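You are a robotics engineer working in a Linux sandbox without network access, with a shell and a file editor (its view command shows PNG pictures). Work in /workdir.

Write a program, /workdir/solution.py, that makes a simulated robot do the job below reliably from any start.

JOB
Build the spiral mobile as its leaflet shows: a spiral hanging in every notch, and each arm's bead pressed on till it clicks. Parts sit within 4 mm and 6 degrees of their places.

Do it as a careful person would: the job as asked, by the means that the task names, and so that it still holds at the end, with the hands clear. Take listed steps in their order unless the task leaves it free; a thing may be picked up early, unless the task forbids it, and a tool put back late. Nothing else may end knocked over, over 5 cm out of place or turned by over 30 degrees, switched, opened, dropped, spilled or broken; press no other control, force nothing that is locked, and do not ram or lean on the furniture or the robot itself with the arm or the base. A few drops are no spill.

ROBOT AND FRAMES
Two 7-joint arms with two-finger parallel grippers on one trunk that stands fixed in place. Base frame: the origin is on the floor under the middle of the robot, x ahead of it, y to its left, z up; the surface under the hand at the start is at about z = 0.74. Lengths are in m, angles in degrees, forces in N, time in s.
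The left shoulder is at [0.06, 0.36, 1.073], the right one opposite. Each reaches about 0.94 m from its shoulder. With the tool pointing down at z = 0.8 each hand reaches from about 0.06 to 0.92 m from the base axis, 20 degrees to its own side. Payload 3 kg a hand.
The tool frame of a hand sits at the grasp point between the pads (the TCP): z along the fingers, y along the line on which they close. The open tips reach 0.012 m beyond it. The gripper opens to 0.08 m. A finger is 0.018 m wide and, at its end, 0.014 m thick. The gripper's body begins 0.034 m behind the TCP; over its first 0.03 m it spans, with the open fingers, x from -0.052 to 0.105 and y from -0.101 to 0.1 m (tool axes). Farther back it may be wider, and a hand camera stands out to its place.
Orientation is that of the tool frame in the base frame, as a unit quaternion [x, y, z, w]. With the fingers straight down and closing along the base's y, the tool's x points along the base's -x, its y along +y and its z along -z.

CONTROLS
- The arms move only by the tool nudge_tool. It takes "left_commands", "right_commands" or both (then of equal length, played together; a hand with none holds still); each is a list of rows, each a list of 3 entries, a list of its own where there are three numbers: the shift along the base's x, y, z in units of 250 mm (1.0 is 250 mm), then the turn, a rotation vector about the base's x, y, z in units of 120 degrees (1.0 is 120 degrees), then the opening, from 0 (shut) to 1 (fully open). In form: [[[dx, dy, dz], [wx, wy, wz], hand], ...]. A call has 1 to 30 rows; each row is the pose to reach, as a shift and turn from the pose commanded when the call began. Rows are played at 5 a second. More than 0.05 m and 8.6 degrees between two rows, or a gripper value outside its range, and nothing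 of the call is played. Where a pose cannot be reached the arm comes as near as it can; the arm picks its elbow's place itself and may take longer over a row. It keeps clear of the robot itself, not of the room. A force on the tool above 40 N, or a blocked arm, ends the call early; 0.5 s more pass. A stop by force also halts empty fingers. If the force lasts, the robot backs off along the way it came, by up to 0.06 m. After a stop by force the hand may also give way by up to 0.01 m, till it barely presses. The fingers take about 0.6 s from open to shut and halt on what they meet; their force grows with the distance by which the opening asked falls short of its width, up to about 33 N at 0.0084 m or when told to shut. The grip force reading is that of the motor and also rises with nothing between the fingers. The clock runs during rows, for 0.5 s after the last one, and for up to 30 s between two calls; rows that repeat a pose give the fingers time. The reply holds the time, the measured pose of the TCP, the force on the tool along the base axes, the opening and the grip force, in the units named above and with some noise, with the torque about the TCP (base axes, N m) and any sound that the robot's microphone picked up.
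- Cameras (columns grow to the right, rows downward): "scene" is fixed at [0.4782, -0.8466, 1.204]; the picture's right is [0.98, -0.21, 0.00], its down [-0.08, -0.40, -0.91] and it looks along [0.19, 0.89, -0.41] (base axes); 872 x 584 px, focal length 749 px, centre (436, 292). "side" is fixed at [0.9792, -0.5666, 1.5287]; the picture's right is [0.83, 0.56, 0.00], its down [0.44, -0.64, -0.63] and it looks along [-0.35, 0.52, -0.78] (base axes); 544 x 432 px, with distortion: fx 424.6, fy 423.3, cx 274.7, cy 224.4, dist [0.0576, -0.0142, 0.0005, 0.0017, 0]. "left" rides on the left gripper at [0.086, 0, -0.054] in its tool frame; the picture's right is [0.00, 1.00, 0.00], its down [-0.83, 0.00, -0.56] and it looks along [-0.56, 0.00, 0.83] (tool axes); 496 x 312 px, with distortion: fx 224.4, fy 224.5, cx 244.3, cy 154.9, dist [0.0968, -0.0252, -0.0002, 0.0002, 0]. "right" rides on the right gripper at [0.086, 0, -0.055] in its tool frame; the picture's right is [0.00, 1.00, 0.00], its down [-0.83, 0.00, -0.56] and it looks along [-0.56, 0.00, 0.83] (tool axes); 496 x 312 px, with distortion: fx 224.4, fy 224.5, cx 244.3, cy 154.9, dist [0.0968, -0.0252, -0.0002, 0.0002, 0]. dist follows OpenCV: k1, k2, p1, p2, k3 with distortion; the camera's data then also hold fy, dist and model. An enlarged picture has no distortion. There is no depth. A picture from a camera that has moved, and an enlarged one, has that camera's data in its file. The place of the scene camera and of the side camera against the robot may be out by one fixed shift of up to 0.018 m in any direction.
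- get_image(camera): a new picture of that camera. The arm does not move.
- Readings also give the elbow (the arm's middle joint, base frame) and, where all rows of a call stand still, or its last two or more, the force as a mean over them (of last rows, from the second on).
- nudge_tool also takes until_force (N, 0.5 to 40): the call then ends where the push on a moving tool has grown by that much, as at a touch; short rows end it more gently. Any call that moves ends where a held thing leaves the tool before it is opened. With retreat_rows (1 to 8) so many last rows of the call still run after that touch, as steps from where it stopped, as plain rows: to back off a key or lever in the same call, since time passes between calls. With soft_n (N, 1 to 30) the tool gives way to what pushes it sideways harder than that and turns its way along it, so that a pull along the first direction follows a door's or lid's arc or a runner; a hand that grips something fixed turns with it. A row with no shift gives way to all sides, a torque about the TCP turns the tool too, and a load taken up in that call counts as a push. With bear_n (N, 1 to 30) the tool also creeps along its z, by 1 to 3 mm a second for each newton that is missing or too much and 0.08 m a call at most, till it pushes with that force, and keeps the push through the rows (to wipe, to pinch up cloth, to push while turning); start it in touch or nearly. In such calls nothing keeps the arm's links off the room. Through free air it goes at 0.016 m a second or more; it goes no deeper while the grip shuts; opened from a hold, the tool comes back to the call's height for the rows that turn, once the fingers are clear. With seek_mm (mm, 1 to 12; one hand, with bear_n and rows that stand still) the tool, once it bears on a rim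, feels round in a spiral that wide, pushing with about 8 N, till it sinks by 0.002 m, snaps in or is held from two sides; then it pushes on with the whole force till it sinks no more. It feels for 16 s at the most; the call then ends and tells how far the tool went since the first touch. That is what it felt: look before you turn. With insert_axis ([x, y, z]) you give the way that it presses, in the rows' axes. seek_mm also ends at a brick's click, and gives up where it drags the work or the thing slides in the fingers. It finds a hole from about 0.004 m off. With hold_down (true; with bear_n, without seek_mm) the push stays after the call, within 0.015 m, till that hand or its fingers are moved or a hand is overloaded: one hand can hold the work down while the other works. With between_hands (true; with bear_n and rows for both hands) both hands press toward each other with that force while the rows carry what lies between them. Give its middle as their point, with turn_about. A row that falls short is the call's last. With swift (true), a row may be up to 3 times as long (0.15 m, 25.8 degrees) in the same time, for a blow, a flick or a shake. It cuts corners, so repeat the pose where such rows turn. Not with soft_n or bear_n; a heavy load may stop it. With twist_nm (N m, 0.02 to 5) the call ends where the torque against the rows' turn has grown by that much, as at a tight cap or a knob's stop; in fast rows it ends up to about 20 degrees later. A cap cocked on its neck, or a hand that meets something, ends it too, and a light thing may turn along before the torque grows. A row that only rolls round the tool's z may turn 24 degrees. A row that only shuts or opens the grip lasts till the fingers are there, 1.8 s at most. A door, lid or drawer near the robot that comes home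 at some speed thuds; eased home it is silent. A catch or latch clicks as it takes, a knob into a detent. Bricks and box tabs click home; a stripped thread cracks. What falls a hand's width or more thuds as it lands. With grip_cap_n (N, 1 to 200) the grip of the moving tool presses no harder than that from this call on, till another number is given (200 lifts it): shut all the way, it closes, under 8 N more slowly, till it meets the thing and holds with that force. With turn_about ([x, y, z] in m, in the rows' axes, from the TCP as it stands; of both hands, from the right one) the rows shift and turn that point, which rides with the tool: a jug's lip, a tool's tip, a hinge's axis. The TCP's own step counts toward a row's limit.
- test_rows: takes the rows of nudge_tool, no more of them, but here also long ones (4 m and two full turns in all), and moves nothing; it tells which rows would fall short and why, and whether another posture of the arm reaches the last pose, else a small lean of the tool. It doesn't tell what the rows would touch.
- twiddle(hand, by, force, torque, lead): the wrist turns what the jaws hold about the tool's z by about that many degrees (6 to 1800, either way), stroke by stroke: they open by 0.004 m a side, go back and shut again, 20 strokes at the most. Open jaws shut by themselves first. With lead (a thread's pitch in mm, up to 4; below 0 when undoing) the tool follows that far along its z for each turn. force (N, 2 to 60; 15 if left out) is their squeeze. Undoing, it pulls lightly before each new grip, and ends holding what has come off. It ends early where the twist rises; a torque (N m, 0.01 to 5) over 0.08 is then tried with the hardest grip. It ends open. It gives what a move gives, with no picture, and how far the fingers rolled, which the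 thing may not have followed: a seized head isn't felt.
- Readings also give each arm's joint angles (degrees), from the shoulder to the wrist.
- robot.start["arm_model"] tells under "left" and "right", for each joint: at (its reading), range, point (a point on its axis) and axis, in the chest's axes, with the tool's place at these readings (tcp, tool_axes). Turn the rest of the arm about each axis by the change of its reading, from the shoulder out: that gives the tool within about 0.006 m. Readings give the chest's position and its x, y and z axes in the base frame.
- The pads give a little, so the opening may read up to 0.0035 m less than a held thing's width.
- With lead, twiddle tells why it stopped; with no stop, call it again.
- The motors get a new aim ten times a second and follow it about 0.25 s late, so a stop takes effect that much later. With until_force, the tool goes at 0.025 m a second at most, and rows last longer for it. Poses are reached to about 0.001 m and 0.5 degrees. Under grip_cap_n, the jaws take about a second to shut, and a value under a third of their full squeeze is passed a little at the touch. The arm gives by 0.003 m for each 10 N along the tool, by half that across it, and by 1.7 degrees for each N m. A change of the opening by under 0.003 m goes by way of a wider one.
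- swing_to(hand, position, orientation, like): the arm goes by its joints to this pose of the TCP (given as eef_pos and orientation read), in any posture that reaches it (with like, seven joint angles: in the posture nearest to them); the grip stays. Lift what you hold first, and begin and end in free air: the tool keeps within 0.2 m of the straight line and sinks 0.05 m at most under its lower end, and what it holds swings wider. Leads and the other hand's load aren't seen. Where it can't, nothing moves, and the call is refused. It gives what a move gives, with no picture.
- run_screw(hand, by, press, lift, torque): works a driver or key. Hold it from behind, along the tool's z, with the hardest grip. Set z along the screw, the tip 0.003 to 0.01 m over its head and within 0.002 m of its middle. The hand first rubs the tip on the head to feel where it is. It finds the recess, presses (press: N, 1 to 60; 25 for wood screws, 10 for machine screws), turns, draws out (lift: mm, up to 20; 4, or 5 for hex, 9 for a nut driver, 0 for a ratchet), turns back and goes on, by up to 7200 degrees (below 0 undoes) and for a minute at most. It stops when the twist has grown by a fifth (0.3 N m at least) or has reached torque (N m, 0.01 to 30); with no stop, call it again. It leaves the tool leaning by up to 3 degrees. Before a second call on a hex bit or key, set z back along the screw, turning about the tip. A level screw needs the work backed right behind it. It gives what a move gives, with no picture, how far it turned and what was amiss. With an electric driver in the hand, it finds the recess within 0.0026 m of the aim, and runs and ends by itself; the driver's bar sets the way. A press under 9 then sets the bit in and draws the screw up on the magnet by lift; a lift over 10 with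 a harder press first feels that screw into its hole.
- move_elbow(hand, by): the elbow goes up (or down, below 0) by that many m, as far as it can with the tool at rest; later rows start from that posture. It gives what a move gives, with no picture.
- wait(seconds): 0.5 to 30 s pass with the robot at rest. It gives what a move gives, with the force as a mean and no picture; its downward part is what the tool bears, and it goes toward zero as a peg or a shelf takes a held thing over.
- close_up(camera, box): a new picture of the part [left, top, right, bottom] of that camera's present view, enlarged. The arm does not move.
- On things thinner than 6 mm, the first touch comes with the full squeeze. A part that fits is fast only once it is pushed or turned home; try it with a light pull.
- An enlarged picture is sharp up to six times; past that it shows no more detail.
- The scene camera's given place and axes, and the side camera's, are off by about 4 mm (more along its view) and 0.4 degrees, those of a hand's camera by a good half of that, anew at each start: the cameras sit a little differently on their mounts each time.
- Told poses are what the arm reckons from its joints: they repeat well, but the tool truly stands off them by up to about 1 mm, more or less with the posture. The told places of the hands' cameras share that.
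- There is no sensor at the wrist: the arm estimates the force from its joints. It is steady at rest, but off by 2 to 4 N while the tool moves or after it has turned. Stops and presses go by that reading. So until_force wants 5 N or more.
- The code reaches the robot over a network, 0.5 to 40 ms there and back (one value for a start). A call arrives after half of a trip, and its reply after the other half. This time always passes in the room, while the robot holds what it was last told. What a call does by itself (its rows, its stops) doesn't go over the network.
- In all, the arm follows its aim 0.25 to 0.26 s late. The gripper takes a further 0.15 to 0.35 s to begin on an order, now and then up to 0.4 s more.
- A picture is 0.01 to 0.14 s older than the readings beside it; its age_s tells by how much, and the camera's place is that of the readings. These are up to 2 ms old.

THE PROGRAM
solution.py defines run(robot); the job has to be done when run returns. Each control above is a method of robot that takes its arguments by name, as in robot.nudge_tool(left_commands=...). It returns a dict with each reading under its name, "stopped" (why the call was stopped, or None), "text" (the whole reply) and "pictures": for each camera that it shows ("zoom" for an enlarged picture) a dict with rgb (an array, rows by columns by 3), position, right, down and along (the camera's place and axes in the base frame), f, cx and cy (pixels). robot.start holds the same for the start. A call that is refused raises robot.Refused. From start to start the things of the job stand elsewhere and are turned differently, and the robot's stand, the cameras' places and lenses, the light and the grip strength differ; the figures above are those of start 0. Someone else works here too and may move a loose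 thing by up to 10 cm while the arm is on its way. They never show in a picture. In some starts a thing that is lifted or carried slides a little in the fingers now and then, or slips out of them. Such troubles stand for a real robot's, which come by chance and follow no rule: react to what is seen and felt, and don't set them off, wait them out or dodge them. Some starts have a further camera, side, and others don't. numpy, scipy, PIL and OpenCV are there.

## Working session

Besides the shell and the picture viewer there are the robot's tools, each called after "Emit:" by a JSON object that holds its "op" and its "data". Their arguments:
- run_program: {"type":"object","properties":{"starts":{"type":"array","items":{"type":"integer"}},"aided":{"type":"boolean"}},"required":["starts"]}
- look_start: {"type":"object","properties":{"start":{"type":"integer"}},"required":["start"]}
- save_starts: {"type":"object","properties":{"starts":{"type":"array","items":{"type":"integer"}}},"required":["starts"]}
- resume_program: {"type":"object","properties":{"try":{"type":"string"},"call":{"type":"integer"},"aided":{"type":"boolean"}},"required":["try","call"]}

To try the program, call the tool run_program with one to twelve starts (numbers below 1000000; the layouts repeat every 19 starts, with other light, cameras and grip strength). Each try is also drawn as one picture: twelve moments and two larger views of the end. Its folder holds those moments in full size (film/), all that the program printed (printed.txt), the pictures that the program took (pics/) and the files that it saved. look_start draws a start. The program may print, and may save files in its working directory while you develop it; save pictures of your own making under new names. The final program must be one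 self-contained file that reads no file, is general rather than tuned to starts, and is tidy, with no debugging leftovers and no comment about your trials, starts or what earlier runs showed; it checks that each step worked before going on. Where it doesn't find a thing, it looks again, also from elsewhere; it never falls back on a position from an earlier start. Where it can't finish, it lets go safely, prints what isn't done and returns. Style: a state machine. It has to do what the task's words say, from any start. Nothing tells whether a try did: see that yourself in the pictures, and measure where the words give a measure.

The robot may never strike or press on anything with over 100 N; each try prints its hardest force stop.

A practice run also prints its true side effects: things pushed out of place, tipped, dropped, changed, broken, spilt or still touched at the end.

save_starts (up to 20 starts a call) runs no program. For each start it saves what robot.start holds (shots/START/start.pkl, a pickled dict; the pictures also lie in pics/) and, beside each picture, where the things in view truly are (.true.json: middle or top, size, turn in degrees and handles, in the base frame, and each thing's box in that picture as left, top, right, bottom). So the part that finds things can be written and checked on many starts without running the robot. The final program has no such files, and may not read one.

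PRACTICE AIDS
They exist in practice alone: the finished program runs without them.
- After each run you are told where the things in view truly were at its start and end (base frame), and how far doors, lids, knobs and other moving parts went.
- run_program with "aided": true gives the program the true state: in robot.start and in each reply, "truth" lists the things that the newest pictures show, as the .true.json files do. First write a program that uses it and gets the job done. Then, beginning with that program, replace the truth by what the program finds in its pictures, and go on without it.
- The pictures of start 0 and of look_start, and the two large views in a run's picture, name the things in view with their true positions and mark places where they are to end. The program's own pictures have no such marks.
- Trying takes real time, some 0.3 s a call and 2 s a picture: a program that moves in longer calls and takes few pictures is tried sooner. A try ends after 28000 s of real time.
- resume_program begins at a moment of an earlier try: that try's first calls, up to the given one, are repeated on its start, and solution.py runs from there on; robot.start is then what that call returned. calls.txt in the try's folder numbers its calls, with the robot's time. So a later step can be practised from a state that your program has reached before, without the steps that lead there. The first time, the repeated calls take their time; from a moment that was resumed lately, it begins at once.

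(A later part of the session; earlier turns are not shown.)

Emit:
{"op": "run_program", "data": {"starts": [105,106,107,108,109,110,111,112,113,114,115,116]}}

```text
start 105: the program ran to its end; ended at 1474 s after 1017 calls; force stops 0; side effects: none; picture: runs/050_start105/film.png
truly, at the start (base frame, m): mobile foot middle [0.794, -0.05, 0.755], turned 84.0 degrees; mobile post middle [0.779, -0.169, 0.749], turned -78.0 degrees; mobile hub middle [0.658, -0.322, 0.762], turned 20.0 degrees; mobile arm middle [0.809, -0.251, 0.76], turned -105.0 degrees; mobile spiral middle [0.612, 0.126, 0.754], turned -97.0 degrees; mobile spiral middle [0.814, 0.247, 0.754], turned -85.0 degrees; mobile arm middle [0.8, -0.285, 0.76], turned -105.0 degrees; mobile spiral middle [0.799, 0.186, 0.754], turned -90.0 degrees; mobile spiral middle [0.605, 0.201, 0.754], turned -91.0 degrees; mobile arm middle [0.791, -0.32, 0.76], turned -105.0 degrees; mobile spiral middle [0.644, 0.263, 0.754], turned -88.0 degrees; mobile spiral middle [0.807, 0.132, 0.754], turned -88.0 degrees; mobile arm middle [0.782, -0.355, 0.76], turned -105.0 degrees; mobile spiral middle [0.824, 0.336, 0.754], turned -102.0 degrees; mobile spiral middle [0.646, 0.359, 0.754], turned -70.0 degrees; end bead middle [0.68, -0.249, 0.749], turned 130.0 degrees
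truly, at the end (base frame, m): mobile foot middle [0.73, -0.059, 0.755], turned 88.0 degrees; mobile post middle [0.73, -0.059, 0.835], turned 90.0 degrees; mobile hub middle [0.73, -0.059, 0.926], turned 1.0 degrees; mobile arm middle [0.731, -0.128, 0.931], turned 1.0 degrees; mobile spiral middle [0.731, -0.116, 0.866], turned 3.0 degrees; mobile spiral middle [0.732, -0.158, 0.864], turned 1.0 degrees; mobile arm middle [0.661, -0.061, 0.931], turned -89.0 degrees; mobile spiral middle [0.672, -0.061, 0.866], turned -90.0 degrees; mobile spiral middle [0.829, -0.055, 0.864], turned 93.0 degrees; mobile arm middle [0.728, 0.01, 0.931], turned -178.0 degrees; mobile spiral middle [0.728, -0.001, 0.866], turned -179.0 degrees; mobile spiral middle [0.726, 0.038, 0.864], turned -179.0 degrees; mobile arm middle [0.799, -0.056, 0.931], turned 92.0 degrees; mobile spiral middle [0.787, -0.057, 0.866], turned 92.0 degrees; mobile spiral middle [0.631, -0.062, 0.864], turned -90.0 degrees; end bead middle [0.733, -0.188, 0.928], turned 179.0 degrees
The mobile is built.

start 106: the program ran to its end; ended at 1526 s after 1065 calls; force stops 0; side effects: none; picture: runs/050_start106/film.png
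truly, at the start (base frame, m): mobile foot middle [0.702, 0.075, 0.755], turned -3.0 degrees; mobile post middle [0.629, -0.09, 0.749], turned -96.0 degrees; mobile hub middle [0.486, -0.158, 0.762], turned 171.0 degrees; mobile arm middle [0.66, -0.177, 0.76], turned -61.0 degrees; mobile spiral middle [0.531, 0.146, 0.754], turned -86.0 degrees; mobile spiral middle [0.702, 0.356, 0.754], turned -90.0 degrees; mobile arm middle [0.678, -0.208, 0.76], turned -61.0 degrees; mobile spiral middle [0.705, 0.282, 0.754], turned -95.0 degrees; mobile spiral middle [0.508, 0.222, 0.754], turned -93.0 degrees; mobile arm middle [0.696, -0.24, 0.76], turned -61.0 degrees; mobile spiral middle [0.51, 0.307, 0.754], turned -71.0 degrees; mobile spiral middle [0.673, 0.213, 0.754], turned -92.0 degrees; mobile arm middle [0.713, -0.271, 0.76], turned -61.0 degrees; mobile spiral middle [0.777, 0.413, 0.754], turned -87.0 degrees; mobile spiral middle [0.58, 0.455, 0.754], turned -91.0 degrees; end bead middle [0.554, 0.09, 0.749], turned -153.0 degrees
truly, at the end (base frame, m): mobile foot middle [0.671, -0.006, 0.755], turned -1.0 degrees; mobile post middle [0.67, -0.006, 0.835], turned 180.0 degrees; mobile hub middle [0.67, -0.006, 0.926], turned -180.0 degrees; mobile arm middle [0.673, -0.074, 0.931], turned 2.0 degrees; mobile spiral middle [0.672, -0.064, 0.866], turned 2.0 degrees; mobile spiral middle [0.674, -0.105, 0.864], turned 2.0 degrees; mobile arm middle [0.602, -0.007, 0.931], turned -90.0 degrees; mobile spiral middle [0.613, -0.007, 0.866], turned -90.0 degrees; mobile spiral middle [0.769, -0.002, 0.864], turned 93.0 degrees; mobile arm middle [0.668, 0.063, 0.931], turned -179.0 degrees; mobile spiral middle [0.669, 0.053, 0.866], turned -178.0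 degrees; mobile spiral middle [0.667, 0.093, 0.864], turned -178.0 degrees; mobile arm middle [0.739, -0.003, 0.931], turned 92.0 degrees; mobile spiral middle [0.729, -0.004, 0.866], turned 93.0 degrees; mobile spiral middle [0.571, -0.007, 0.864], turned -89.0 degrees; end bead middle [0.675, -0.134, 0.928], turned 2.0 degrees
Trouble with the outer spirals: the yellow spiral slipped out of the left hand.
The mobile is built.

start 107: the program ran to its end; ended at 1809 s after 1238 calls; force stops 0; side effects: none; picture: runs/050_start107/film.png
truly, at the start (base frame, m): mobile foot middle [0.631, 0.058, 0.755], turned 103.0 degrees; mobile post middle [0.685, -0.077, 0.749], turned -91.0 degrees; mobile hub middle [0.604, -0.187, 0.762], turned -71.0 degrees; mobile arm middle [0.779, -0.172, 0.76], turned -126.0 degrees; mobile spiral middle [0.583, 0.196, 0.754], turned -90.0 degrees; mobile spiral middle [0.758, 0.352, 0.754], turned -92.0 degrees; mobile arm middle [0.757, -0.202, 0.76], turned -126.0 degrees; mobile spiral middle [0.751, 0.284, 0.754], turned -92.0 degrees; mobile spiral middle [0.568, 0.283, 0.754], turned -79.0 degrees; mobile arm middle [0.736, -0.231, 0.76], turned -126.0 degrees; mobile spiral middle [0.567, 0.363, 0.754], turned -93.0 degrees; mobile spiral middle [0.757, 0.198, 0.754], turned -96.0 degrees; mobile arm middle [0.715, -0.26, 0.76], turned -126.0 degrees; mobile spiral middle [0.815, 0.423, 0.754], turned -84.0 degrees; mobile spiral middle [0.601, 0.462, 0.754], turned -95.0 degrees; end bead middle [0.518, 0.083, 0.749], turned -107.0 degrees
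truly, at the end (base frame, m): mobile foot middle [0.655, 0.004, 0.755], turned 88.0 degrees; mobile post middle [0.655, 0.004, 0.835], turned -180.0 degrees; mobile hub middle [0.655, 0.004, 0.926], turned -89.0 degrees; mobile arm middle [0.656, -0.064, 0.931], turned 0.0 degrees; mobile spiral middle [0.655, -0.053, 0.866], turned 0.0 degrees; mobile spiral middle [0.656, -0.094, 0.864], turned 1.0 degrees; mobile arm middle [0.586, 0.003, 0.931], turned -89.0 degrees; mobile spiral middle [0.598, 0.004, 0.866], turned -89.0 degrees; mobile spiral middle [0.755, 0.006, 0.864], turned 91.0 degrees; mobile arm middle [0.656, 0.073, 0.931], turned 178.0 degrees; mobile spiral middle [0.656, 0.063, 0.866], turned 179.0 degrees; mobile spiral middle [0.657, 0.103, 0.864], turned 179.0 degrees; mobile arm middle [0.724, 0.006, 0.931], turned 90.0 degrees; mobile spiral middle [0.713, 0.005, 0.866], turned 90.0 degrees; mobile spiral middle [0.557, 0.003, 0.864], turned -89.0 degrees; end bead middle [0.656, -0.124, 0.928], turned 179.0 degrees
Trouble with the post in the foot: the post slipped out of the right hand.
Trouble with the hub on the post: the fingers missed the hub.
Trouble with the outer spirals: the green spiral doesn't hang on its arm.
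Trouble with the outer spirals: the green spiral slipped out of the right hand.
Trouble with the outer spirals: the purple spiral slipped out of the left hand.
The mobile is built.

start 108: the program ran to its end; ended at 2238 s after 1495 calls; force stops 0; side effects: mobile bead purple on the floor; picture: runs/050_start108/film.png
truly, at the start (base frame, m): mobile foot middle [0.795, 0.074, 0.755], turned -39.0 degrees; mobile post middle [0.8, -0.081, 0.749], turned -90.0 degrees; mobile hub middle [0.599, -0.248, 0.762], turned 71.0 degrees; mobile arm middle [0.755, -0.152, 0.76], turned -65.0 degrees; mobile spiral middle [0.597, 0.207, 0.754], turned -93.0 degrees; mobile spiral middle [0.903, 0.355, 0.754], turned -80.0 degrees; mobile arm middle [0.771, -0.185, 0.76], turned -65.0 degrees; mobile spiral middle [0.799, 0.286, 0.754], turned -90.0 degrees; mobile spiral middle [0.608, 0.296, 0.754], turned -87.0 degrees; mobile arm middle [0.786, -0.217, 0.76], turned -65.0 degrees; mobile spiral middle [0.6, 0.364, 0.754], turned -89.0 degrees; mobile spiral middle [0.791, 0.209, 0.754], turned -90.0 degrees; mobile arm middle [0.802, -0.25, 0.76], turned -65.0 degrees; mobile spiral middle [0.87, 0.449, 0.754], turned -91.0 degrees; mobile spiral middle [0.683, 0.465, 0.754], turned -75.0 degrees; end bead middle [0.568, -0.048, 0.749], turned -54.0 degrees
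truly, at the end (base frame, m): mobile foot middle [0.699, 0.001, 0.755], turned -46.0 degrees; mobile post middle [0.699, 0.001, 0.835], turned 136.0 degrees; mobile hub middle [0.699, 0.001, 0.926], turned -134.0 degrees; mobile arm middle [0.652, -0.049, 0.931], turned -43.0 degrees; mobile spiral middle [0.66, -0.04, 0.866], turned -43.0 degrees; mobile spiral middle [0.632, -0.071, 0.864], turned -42.0 degrees; mobile arm middle [0.647, 0.049, 0.931], turned -133.0 degrees; mobile spiral middle [0.655, 0.041, 0.866], turned -131.0 degrees; mobile spiral middle [0.77, -0.068, 0.864], turned 46.0 degrees; mobile arm middle [0.746, 0.051, 0.931], turned 136.0 degrees; mobile spiral middle [0.739, 0.043, 0.866], turned 137.0 degrees; mobile spiral middle [0.766, 0.072, 0.864], turned 137.0 degrees; mobile arm middle [0.748, -0.047, 0.931], turned 45.0 degrees; mobile spiral middle [0.74, -0.039, 0.866], turned 46.0 degrees; mobile spiral middle [0.625, 0.069, 0.864], turned -133.0 degrees; end bead middle [0.611, -0.093, 0.928], turned 136.0 degrees
Trouble with the post in the foot: the fingers missed the post.
Trouble with the hub on the post: the hub slipped out of the right hand.
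Trouble with the inner spirals: the orange spiral slipped out of the left hand.
Trouble with the beads: no purple bead is to be seen.
Trouble with the beads: no purple bead is to be seen.
Trouble with the beads: no purple bead is to be seen.
Trouble with the beads: no purple bead is to be seen.
Trouble with the beads: no purple bead is to be seen.
Trouble with the beads: no purple bead is to be seen.
Trouble with the beads: no purple bead is to be seen.
Trouble with the beads: no purple bead is to be seen.
Trouble with the beads: no purple bead is to be seen.
Not done: the beads; standing the mobile upright.

start 109: the program ran to its end; ended at 1561 s after 1082 calls; force stops 0; side effects: none; picture: runs/050_start109/film.png
truly, at the start (base frame, m): mobile foot middle [0.583, 0.03, 0.755], turned -94.0 degrees; mobile post middle [0.702, -0.089, 0.749], turned -95.0 degrees; mobile hub middle [0.491, -0.112, 0.762], turned -141.0 degrees; mobile arm middle [0.681, -0.142, 0.76], turned -82.0 degrees; mobile spiral middle [0.517, 0.183, 0.754], turned -100.0 degrees; mobile spiral middle [0.714, 0.346, 0.754], turned -93.0 degrees; mobile arm middle [0.686, -0.178, 0.76], turned -82.0 degrees; mobile spiral middle [0.692, 0.285, 0.754], turned -85.0 degrees; mobile spiral middle [0.493, 0.29, 0.754], turned -96.0 degrees; mobile arm middle [0.691, -0.213, 0.76], turned -82.0 degrees; mobile spiral middle [0.499, 0.359, 0.754], turned -97.0 degrees; mobile spiral middle [0.688, 0.209, 0.754], turned -84.0 degrees; mobile arm middle [0.696, -0.249, 0.76], turned -82.0 degrees; mobile spiral middle [0.735, 0.457, 0.754], turned -114.0 degrees; mobile spiral middle [0.54, 0.469, 0.754], turned -94.0 degrees; end bead middle [0.455, 0.052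, 0.749], turned -111.0 degrees
truly, at the end (base frame, m): mobile foot middle [0.616, 0.023, 0.755], turned -92.0 degrees; mobile post middle [0.616, 0.023, 0.835], turned 180.0 degrees; mobile hub middle [0.616, 0.023, 0.926], turned -179.0 degrees; mobile arm middle [0.616, -0.046, 0.931], turned 0.0 degrees; mobile spiral middle [0.674, 0.024, 0.866], turned 91.0 degrees; mobile spiral middle [0.616, -0.077, 0.864], turned -1.0 degrees; mobile arm middle [0.547, 0.02, 0.931], turned -89.0 degrees; mobile spiral middle [0.616, -0.036, 0.866], turned 1.0 degrees; mobile spiral middle [0.714, 0.025, 0.864], turned 92.0 degrees; mobile arm middle [0.614, 0.091, 0.931], turned -180.0 degrees; mobile spiral middle [0.558, 0.021, 0.866], turned -89.0 degrees; mobile spiral middle [0.613, 0.122, 0.864], turned -179.0 degrees; mobile arm middle [0.684, 0.024, 0.931], turned 91.0 degrees; mobile spiral middle [0.614, 0.08, 0.866], turned -179.0 degrees; mobile spiral middle [0.517, 0.019, 0.864], turned -89.0 degrees; end bead middle [0.616, -0.106, 0.928], turned -178.0 degrees
Trouble with the post in the foot: the post doesn't go home.
The mobile is built.

start 110: the program ran to its end; ended at 1643 s after 1143 calls; force stops 0; side effects: none; picture: runs/050_start110/film.png
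truly, at the start (base frame, m): mobile foot middle [0.692, 0.093, 0.755], turned -3.0 degrees; mobile post middle [0.669, -0.044, 0.749], turned -79.0 degrees; mobile hub middle [0.473, -0.182, 0.762], turned 10.0 degrees; mobile arm middle [0.732, -0.177, 0.76], turned -97.0 degrees; mobile spiral middle [0.515, 0.21, 0.754], turned -73.0 degrees; mobile spiral middle [0.732, 0.363, 0.754], turned -89.0 degrees; mobile arm middle [0.728, -0.213, 0.76], turned -97.0 degrees; mobile spiral middle [0.694, 0.307, 0.754], turned -88.0 degrees; mobile spiral middle [0.504, 0.297, 0.754], turned -89.0 degrees; mobile arm middle [0.723, -0.249, 0.76], turned -97.0 degrees; mobile spiral middle [0.519, 0.352, 0.754], turned -90.0 degrees; mobile spiral middle [0.696, 0.24, 0.754], turned -86.0 degrees; mobile arm middle [0.719, -0.285, 0.76], turned -97.0 degrees; mobile spiral middle [0.706, 0.426, 0.754], turned -87.0 degrees; mobile spiral middle [0.507, 0.437, 0.754], turned -82.0 degrees; end bead middle [0.576, 0.107, 0.749], turned -161.0 degrees
truly, at the end (base frame, m): mobile foot middle [0.669, 0.033, 0.755], turned -2.0 degrees; mobile post middle [0.669, 0.033, 0.835], turned 180.0 degrees; mobile hub middle [0.669, 0.033, 0.926], turned 0.0 degrees; mobile arm middle [0.67, -0.036, 0.931], turned 0.0 degrees; mobile spiral middle [0.67, -0.025, 0.866], turned 1.0 degrees; mobile spiral middle [0.67, -0.065, 0.864], turned 2.0 degrees; mobile arm middle [0.6, 0.032, 0.931], turned -90.0 degrees; mobile spiral middle [0.67, 0.092, 0.866], turned 179.0 degrees; mobile spiral middle [0.769, 0.034, 0.864], turned 90.0 degrees; mobile arm middle [0.67, 0.102, 0.931], turned 178.0 degrees; mobile spiral middle [0.727, 0.034, 0.866], turned 91.0 degrees; mobile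 spiral middle [0.67, 0.131, 0.864], turned 178.0 degrees; mobile arm middle [0.738, 0.034, 0.931], turned 90.0 degrees; mobile spiral middle [0.611, 0.032, 0.866], turned -91.0 degrees; mobile spiral middle [0.57, 0.032, 0.864], turned -90.0 degrees; end bead middle [0.671, -0.096, 0.928], turned 3.0 degrees
Trouble with the beads: the yellow bead isn't on its pin.
The mobile is built.

start 111: the program ran to its end; ended at 1458 s after 1021 calls; force stops 0; side effects: none; picture: runs/050_start111/film.png
truly, at the start (base frame, m): mobile foot middle [0.815, -0.007, 0.755], turned 162.0 degrees; mobile post middle [0.81, -0.147, 0.749], turned -81.0 degrees; mobile hub middle [0.65, -0.259, 0.762], turned -22.0 degrees; mobile arm middle [0.87, -0.222, 0.76], turned -106.0 degrees; mobile spiral middle [0.634, 0.047, 0.754], turned -87.0 degrees; mobile spiral middle [0.817, 0.299, 0.754], turned -81.0 degrees; mobile arm middle [0.86, -0.256, 0.76], turned -106.0 degrees; mobile spiral middle [0.793, 0.234, 0.754], turned -89.0 degrees; mobile spiral middle [0.62, 0.195, 0.754], turned -86.0 degrees; mobile arm middle [0.85, -0.291, 0.76], turned -106.0 degrees; mobile spiral middle [0.613, 0.296, 0.754], turned -95.0 degrees; mobile spiral middle [0.831, 0.171, 0.754], turned -92.0 degrees; mobile arm middle [0.84, -0.325, 0.76], turned -106.0 degrees; mobile spiral middle [0.825, 0.405, 0.754], turned -100.0 degrees; mobile spiral middle [0.643, 0.391, 0.754], turned -61.0 degrees; end bead middle [0.661, -0.127, 0.749], turned -110.0 degrees
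truly, at the end (base frame, m): mobile foot middle [0.72, -0.04, 0.755], turned 178.0 degrees; mobile post middle [0.72, -0.04, 0.835], turned 179.0 degrees; mobile hub middle [0.72, -0.04, 0.926], turned 0.0 degrees; mobile arm middle [0.722, -0.108, 0.931], turned 1.0 degrees; mobile spiral middle [0.721, -0.097, 0.866], turned 2.0 degrees; mobile spiral middle [0.722, -0.138, 0.864], turned 1.0 degrees; mobile arm middle [0.652, -0.041, 0.931], turned -90.0 degrees; mobile spiral middle [0.663, -0.041, 0.866], turned -89.0 degrees; mobile spiral middle [0.819, -0.038, 0.864], turned 91.0 degrees; mobile arm middle [0.719, 0.029, 0.931], turned -180.0 degrees; mobile spiral middle [0.72, 0.017, 0.866], turned -180.0 degrees; mobile spiral middle [0.719, 0.058, 0.864], turned -178.0 degrees; mobile arm middle [0.789, -0.039, 0.931], turned 90.0 degrees; mobile spiral middle [0.776, -0.039, 0.866], turned 92.0 degrees; mobile spiral middle [0.623, -0.041, 0.864], turned -90.0 degrees; end bead middle [0.723, -0.169, 0.928], turned -3.0 degrees
The mobile is built.

start 112: the program ran to its end; ended at 1526 s after 1018 calls; force stops 0; side effects: none; picture: runs/050_start112/film.png
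truly, at the start (base frame, m): mobile foot middle [0.615, -0.041, 0.755], turned -50.0 degrees; mobile post middle [0.653, -0.166, 0.749], turned -90.0 degrees; mobile hub middle [0.504, -0.333, 0.762], turned 20.0 degrees; mobile arm middle [0.648, -0.218, 0.76], turned -80.0 degrees; mobile spiral middle [0.508, 0.122, 0.754], turned -86.0 degrees; mobile spiral middle [0.705, 0.252, 0.754], turned -97.0 degrees; mobile arm middle [0.654, -0.253, 0.76], turned -80.0 degrees; mobile spiral middle [0.716, 0.173, 0.754], turned -91.0 degrees; mobile spiral middle [0.502, 0.189, 0.754], turned -91.0 degrees; mobile arm middle [0.66, -0.289, 0.76], turned -80.0 degrees; mobile spiral middle [0.523, 0.255, 0.754], turned -89.0 degrees; mobile spiral middle [0.675, 0.106, 0.754], turned -83.0 degrees; mobile arm middle [0.666, -0.324, 0.76], turned -80.0 degrees; mobile spiral middle [0.75, 0.334, 0.754], turned -97.0 degrees; mobile spiral middle [0.573, 0.373, 0.754], turned -72.0 degrees; end bead middle [0.773, -0.392, 0.749], turned -85.0 degrees
truly, at the end (base frame, m): mobile foot middle [0.607, -0.058, 0.755], turned -91.0 degrees; mobile post middle [0.607, -0.058, 0.835], turned 179.0 degrees; mobile hub middle [0.607, -0.058, 0.926], turned 0.0 degrees; mobile arm middle [0.609, -0.127, 0.931], turned 0.0 degrees; mobile spiral middle [0.608, -0.116, 0.866], turned 1.0 degrees; mobile spiral middle [0.609, -0.157, 0.864], turned 1.0 degrees; mobile arm middle [0.539, -0.059, 0.931], turned -90.0 degrees; mobile spiral middle [0.666, -0.057, 0.866], turned 91.0 degrees; mobile spiral middle [0.707, -0.057, 0.864], turned 91.0 degrees; mobile arm middle [0.605, 0.01, 0.931], turned -179.0 degrees; mobile spiral middle [0.55, -0.059, 0.866], turned -90.0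 degrees; mobile spiral middle [0.604, 0.039, 0.864], turned -177.0 degrees; mobile arm middle [0.676, -0.057, 0.931], turned 90.0 degrees; mobile spiral middle [0.606, -0.001, 0.866], turned -178.0 degrees; mobile spiral middle [0.51, -0.059, 0.864], turned -90.0 degrees; end bead middle [0.61, -0.187, 0.928], turned 1.0 degrees
Trouble with the post in the foot: the post doesn't go home.
Trouble with the post in the foot: the post doesn't go home.
Trouble with the post in the foot: the post doesn't go home.
The mobile is built.

start 113: the program ran to its end; ended at 1547 s after 1065 calls; force stops 0; side effects: none; picture: runs/050_start113/film.png
truly, at the start (base frame, m): mobile foot middle [0.773, 0.098, 0.755], turned 170.0 degrees; mobile post middle [0.703, -0.078, 0.749], turned -95.0 degrees; mobile hub middle [0.75, -0.335, 0.762], turned 41.0 degrees; mobile arm middle [0.706, -0.134, 0.76], turned -90.0 degrees; mobile spiral middle [0.582, 0.23, 0.754], turned -86.0 degrees; mobile spiral middle [0.778, 0.35, 0.754], turned -84.0 degrees; mobile arm middle [0.706, -0.17, 0.76], turned -90.0 degrees; mobile spiral middle [0.74, 0.286, 0.754], turned -91.0 degrees; mobile spiral middle [0.567, 0.296, 0.754], turned -90.0 degrees; mobile arm middle [0.707, -0.206, 0.76], turned -90.0 degrees; mobile spiral middle [0.581, 0.366, 0.754], turned -91.0 degrees; mobile spiral middle [0.76, 0.218, 0.754], turned -89.0 degrees; mobile arm middle [0.707, -0.242, 0.76], turned -90.0 degrees; mobile spiral middle [0.814, 0.434, 0.754], turned -95.0 degrees; mobile spiral middle [0.623, 0.465, 0.754], turned -79.0 degrees; end bead middle [0.662, -0.029, 0.749], turned -42.0 degrees
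truly, at the end (base frame, m): mobile foot middle [0.681, 0.032, 0.755], turned 178.0 degrees; mobile post middle [0.681, 0.032, 0.835], turned 179.0 degrees; mobile hub middle [0.681, 0.032, 0.926], turned 0.0 degrees; mobile arm middle [0.681, -0.036, 0.931], turned -1.0 degrees; mobile spiral middle [0.623, 0.032, 0.866], turned -89.0 degrees; mobile spiral middle [0.681, -0.066, 0.864], turned 0.0 degrees; mobile arm middle [0.612, 0.031, 0.931], turned -90.0 degrees; mobile spiral middle [0.681, -0.024, 0.866], turned 0.0 degrees; mobile spiral middle [0.78, 0.035, 0.864], turned 92.0 degrees; mobile arm middle [0.68, 0.101, 0.931], turned -180.0 degrees; mobile spiral middle [0.681, 0.091, 0.866], turned -179.0 degrees; mobile spiral middle [0.68, 0.13, 0.864], turned -178.0 degrees; mobile arm middle [0.75, 0.034, 0.931], turned 91.0 degrees; mobile spiral middle [0.739, 0.034, 0.866], turned 92.0 degrees; mobile spiral middle [0.583, 0.031, 0.864], turned -90.0 degrees; end bead middle [0.681, -0.096, 0.928], turned -12.0 degrees
The mobile is built.

start 114: the program ran to its end; ended at 1998 s after 1391 calls; force stops 0; side effects: mobile bead purple on the floor; picture: runs/050_start114/film.png
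truly, at the start (base frame, m): mobile foot middle [0.821, -0.031, 0.755], turned -84.0 degrees; mobile post middle [0.764, -0.199, 0.749], turned -109.0 degrees; mobile hub middle [0.602, -0.145, 0.762], turned 63.0 degrees; mobile arm middle [0.751, -0.279, 0.76], turned -86.0 degrees; mobile spiral middle [0.608, 0.113, 0.754], turned -97.0 degrees; mobile spiral middle [0.786, 0.248, 0.754], turned -92.0 degrees; mobile arm middle [0.754, -0.315, 0.76], turned -86.0 degrees; mobile spiral middle [0.789, 0.178, 0.754], turned -89.0 degrees; mobile spiral middle [0.597, 0.183, 0.754], turned -89.0 degrees; mobile arm middle [0.756, -0.351, 0.76], turned -86.0 degrees; mobile spiral middle [0.607, 0.254, 0.754], turned -87.0 degrees; mobile spiral middle [0.821, 0.098, 0.754], turned -85.0 degrees; mobile arm middle [0.758, -0.387, 0.76], turned -86.0 degrees; mobile spiral middle [0.807, 0.342, 0.754], turned -104.0 degrees; mobile spiral middle [0.616, 0.34, 0.754], turned -97.0 degrees; end bead middle [0.61, 0.002, 0.749], turned -48.0 degrees
truly, at the end (base frame, m): mobile foot middle [0.741, -0.106, 0.755], turned -47.0 degrees; mobile post middle [0.741, -0.106, 0.835], turned 134.0 degrees; mobile hub middle [0.741, -0.106, 0.926], turned -136.0 degrees; mobile arm middle [0.79, -0.154, 0.931], turned 45.0 degrees; mobile spiral middle [0.782, -0.146, 0.866], turned 45.0 degrees; mobile spiral middle [0.811, -0.174, 0.864], turned 46.0 degrees; mobile arm middle [0.692, -0.155, 0.931], turned -45.0 degrees; mobile spiral middle [0.7, -0.147, 0.866], turned -45.0 degrees; mobile spiral middle [0.812, -0.039, 0.864], turned 135.0 degrees; mobile arm middle [0.692, -0.058, 0.931], turned -135.0 degrees; mobile spiral middle [0.7, -0.066, 0.866], turned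 46.0 degrees; mobile spiral middle [0.671, -0.038, 0.864], turned -134.0 degrees; mobile arm middle [0.791, -0.058, 0.931], turned 132.0 degrees; mobile spiral middle [0.782, -0.066, 0.866], turned 134.0 degrees; mobile spiral middle [0.673, -0.175, 0.864], turned -45.0 degrees; end bead middle [0.833, -0.196, 0.928], turned 38.0 degrees
Trouble with the hub on the post: the hub slipped out of the right hand.
Trouble with the inner spirals: the orange spiral slipped out of the left hand.
Trouble with the beads: the purple bead slipped out of the left hand.
Trouble with the beads: no purple bead is to be seen.
Trouble with the beads: no purple bead is to be seen.
Trouble with the beads: no purple bead is to be seen.
Trouble with the beads: no purple bead is to be seen.
Trouble with the beads: no purple bead is to be seen.
Trouble with the beads: no purple bead is to be seen.
Trouble with the beads: no purple bead is to be seen.
Trouble with the beads: no purple bead is to be seen.
Trouble with the beads: no purple bead is to be seen.
Not done: the beads; standing the mobile upright.

start 115: the program ran to its end; ended at 1683 s after 1153 calls; force stops 0; side effects: none; picture: runs/050_start115/film.png
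truly, at the start (base frame, m): mobile foot middle [0.754, -0.063, 0.755], turned -123.0 degrees; mobile post middle [0.593, -0.217, 0.749], turned -73.0 degrees; mobile hub middle [0.618, -0.353, 0.762], turned 89.0 degrees; mobile arm middle [0.765, -0.306, 0.76], turned -104.0 degrees; mobile spiral middle [0.553, 0.069, 0.754], turned -95.0 degrees; mobile spiral middle [0.833, 0.197, 0.754], turned -91.0 degrees; mobile arm middle [0.756, -0.341, 0.76], turned -104.0 degrees; mobile spiral middle [0.784, 0.129, 0.754], turned -90.0 degrees; mobile spiral middle [0.545, 0.143, 0.754], turned -89.0 degrees; mobile arm middle [0.747, -0.376, 0.76], turned -104.0 degrees; mobile spiral middle [0.592, 0.197, 0.754], turned -92.0 degrees; mobile spiral middle [0.749, 0.07, 0.754], turned -90.0 degrees; mobile arm middle [0.738, -0.411, 0.76], turned -104.0 degrees; mobile spiral middle [0.788, 0.282, 0.754], turned -113.0 degrees; mobile spiral middle [0.609, 0.285, 0.754], turned -113.0 degrees; end bead middle [0.568, -0.012, 0.749], turned 23.0 degrees
truly, at the end (base frame, m): mobile foot middle [0.692, -0.126, 0.755], turned -93.0 degrees; mobile post middle [0.692, -0.126, 0.835], turned -2.0 degrees; mobile hub middle [0.692, -0.126, 0.926], turned 179.0 degrees; mobile arm middle [0.692, -0.194, 0.931], turned 0.0 degrees; mobile spiral middle [0.692, -0.183, 0.866], turned 1.0 degrees; mobile spiral middle [0.693, -0.224, 0.864], turned 1.0 degrees; mobile arm middle [0.623, -0.125, 0.931], turned -92.0 degrees; mobile spiral middle [0.691, -0.067, 0.866], turned -180.0 degrees; mobile spiral middle [0.791, -0.127, 0.864], turned 88.0 degrees; mobile arm middle [0.691, -0.057, 0.931], turned -180.0 degrees; mobile spiral middle [0.75, -0.126, 0.866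], turned 89.0 degrees; mobile spiral middle [0.69, -0.028, 0.864], turned -179.0 degrees; mobile arm middle [0.76, -0.127, 0.931], turned 88.0 degrees; mobile spiral middle [0.634, -0.125, 0.866], turned -91.0 degrees; mobile spiral middle [0.593, -0.124, 0.864], turned -92.0 degrees; end bead middle [0.693, -0.255, 0.928], turned 3.0 degrees
Trouble with the outer spirals: the green spiral slipped out of the left hand.
Trouble with the outer spirals: the fingers met something above the purple spiral.
The mobile is built.

start 116: the program ran to its end; ended at 1880 s after 1238 calls; force stops 0; side effects: none; picture: runs/050_start116/film.png
truly, at the start (base frame, m): mobile foot middle [0.773, 0.038, 0.755], turned 114.0 degrees; mobile post middle [0.781, -0.113, 0.749], turned -106.0 degrees; mobile hub middle [0.646, -0.215, 0.762], turned 100.0 degrees; mobile arm middle [0.83, -0.21, 0.76], turned -109.0 degrees; mobile spiral middle [0.631, 0.181, 0.754], turned -87.0 degrees; mobile spiral middle [0.788, 0.289, 0.754], turned -91.0 degrees; mobile arm middle [0.819, -0.244, 0.76], turned -109.0 degrees; mobile spiral middle [0.799, 0.236, 0.754], turned -90.0 degrees; mobile spiral middle [0.617, 0.241, 0.754], turned -94.0 degrees; mobile arm middle [0.807, -0.278, 0.76], turned -109.0 degrees; mobile spiral middle [0.612, 0.303, 0.754], turned -95.0 degrees; mobile spiral middle [0.812, 0.176, 0.754], turned -92.0 degrees; mobile arm middle [0.796, -0.312, 0.76], turned -109.0 degrees; mobile spiral middle [0.881, 0.374, 0.754], turned -115.0 degrees; mobile spiral middle [0.651, 0.382, 0.754], turned -92.0 degrees; end bead middle [0.584, -0.109, 0.749], turned -99.0 degrees
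truly, at the end (base frame, m): mobile foot middle [0.721, -0.039, 0.755], turned 89.0 degrees; mobile post middle [0.721, -0.039, 0.835], turned 0.0 degrees; mobile hub middle [0.721, -0.039, 0.926], turned 91.0 degrees; mobile arm middle [0.721, -0.107, 0.931], turned -1.0 degrees; mobile spiral middle [0.721, -0.097, 0.866], turned 0.0 degrees; mobile spiral middle [0.721, -0.138, 0.864], turned 1.0 degrees; mobile arm middle [0.652, -0.041, 0.931], turned -89.0 degrees; mobile spiral middle [0.719, 0.02, 0.866], turned -179.0 degrees; mobile spiral middle [0.82, -0.037, 0.864], turned 91.0 degrees; mobile arm middle [0.719, 0.03, 0.931], turned -179.0 degrees; mobile spiral middle [0.663, -0.04, 0.866], turned -89.0 degrees; mobile spiral middle [0.718, 0.06, 0.864], turned -179.0 degrees; mobile arm middle [0.79, -0.037, 0.931], turned 91.0 degrees; mobile spiral middle [0.779, -0.038, 0.866], turned 91.0 degrees; mobile spiral middle [0.624, -0.042, 0.864], turned -89.0 degrees; end bead middle [0.721, -0.167, 0.928], turned -178.0 degrees
Trouble with the post in the foot: the post slipped out of the right hand.
Trouble with the outer spirals: the green spiral slipped out of the left hand.
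Trouble with the outer spirals: the green spiral slipped out of the left hand.
Trouble with the outer spirals: the yellow spiral slipped out of the left hand.
The mobile is built.
```

```bash
cd /workdir; ls runs/050_start108 runs/050_start108/film; ls runs/050_start108/pics | wc -l; cat runs/050_start108/printed.txt; sed -n 1,5p runs/050_start108/calls.txt | cut -c1-300
```

```text
runs/050_start108:
calls.txt
film
film.png
pics
printed.txt
solution.py

runs/050_start108/film:
00_0s.png
01_49s.png
02_120s.png
03_189s.png
04_303s.png
05_577s.png
06_711s.png
07_975s.png
08_1202s.png
09_1478s.png
10_2022s.png
11_2238s.png
708
Trouble with the post in the foot: the fingers missed the post.
Trouble with the hub on the post: the hub slipped out of the right hand.
Trouble with the inner spirals: the orange spiral slipped out of the left hand.
Trouble with the beads: no purple bead is to be seen.
Trouble with the beads: no purple bead is to be seen.
Trouble with the beads: no purple bead is to be seen.
Trouble with the beads: no purple bead is to be seen.
Trouble with the beads: no purple bead is to be seen.
Trouble with the beads: no purple bead is to be seen.
Trouble with the beads: no purple bead is to be seen.
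Trouble with the beads: no purple bead is to be seen.
Trouble with the beads: no purple bead is to be seen.
Not done: the beads; standing the mobile upright.
1 1.3 s swing_to
2 1.3 s close_up
3 2.8 s swing_to
4 2.8 s close_up
5 4.8 s swing_to
```

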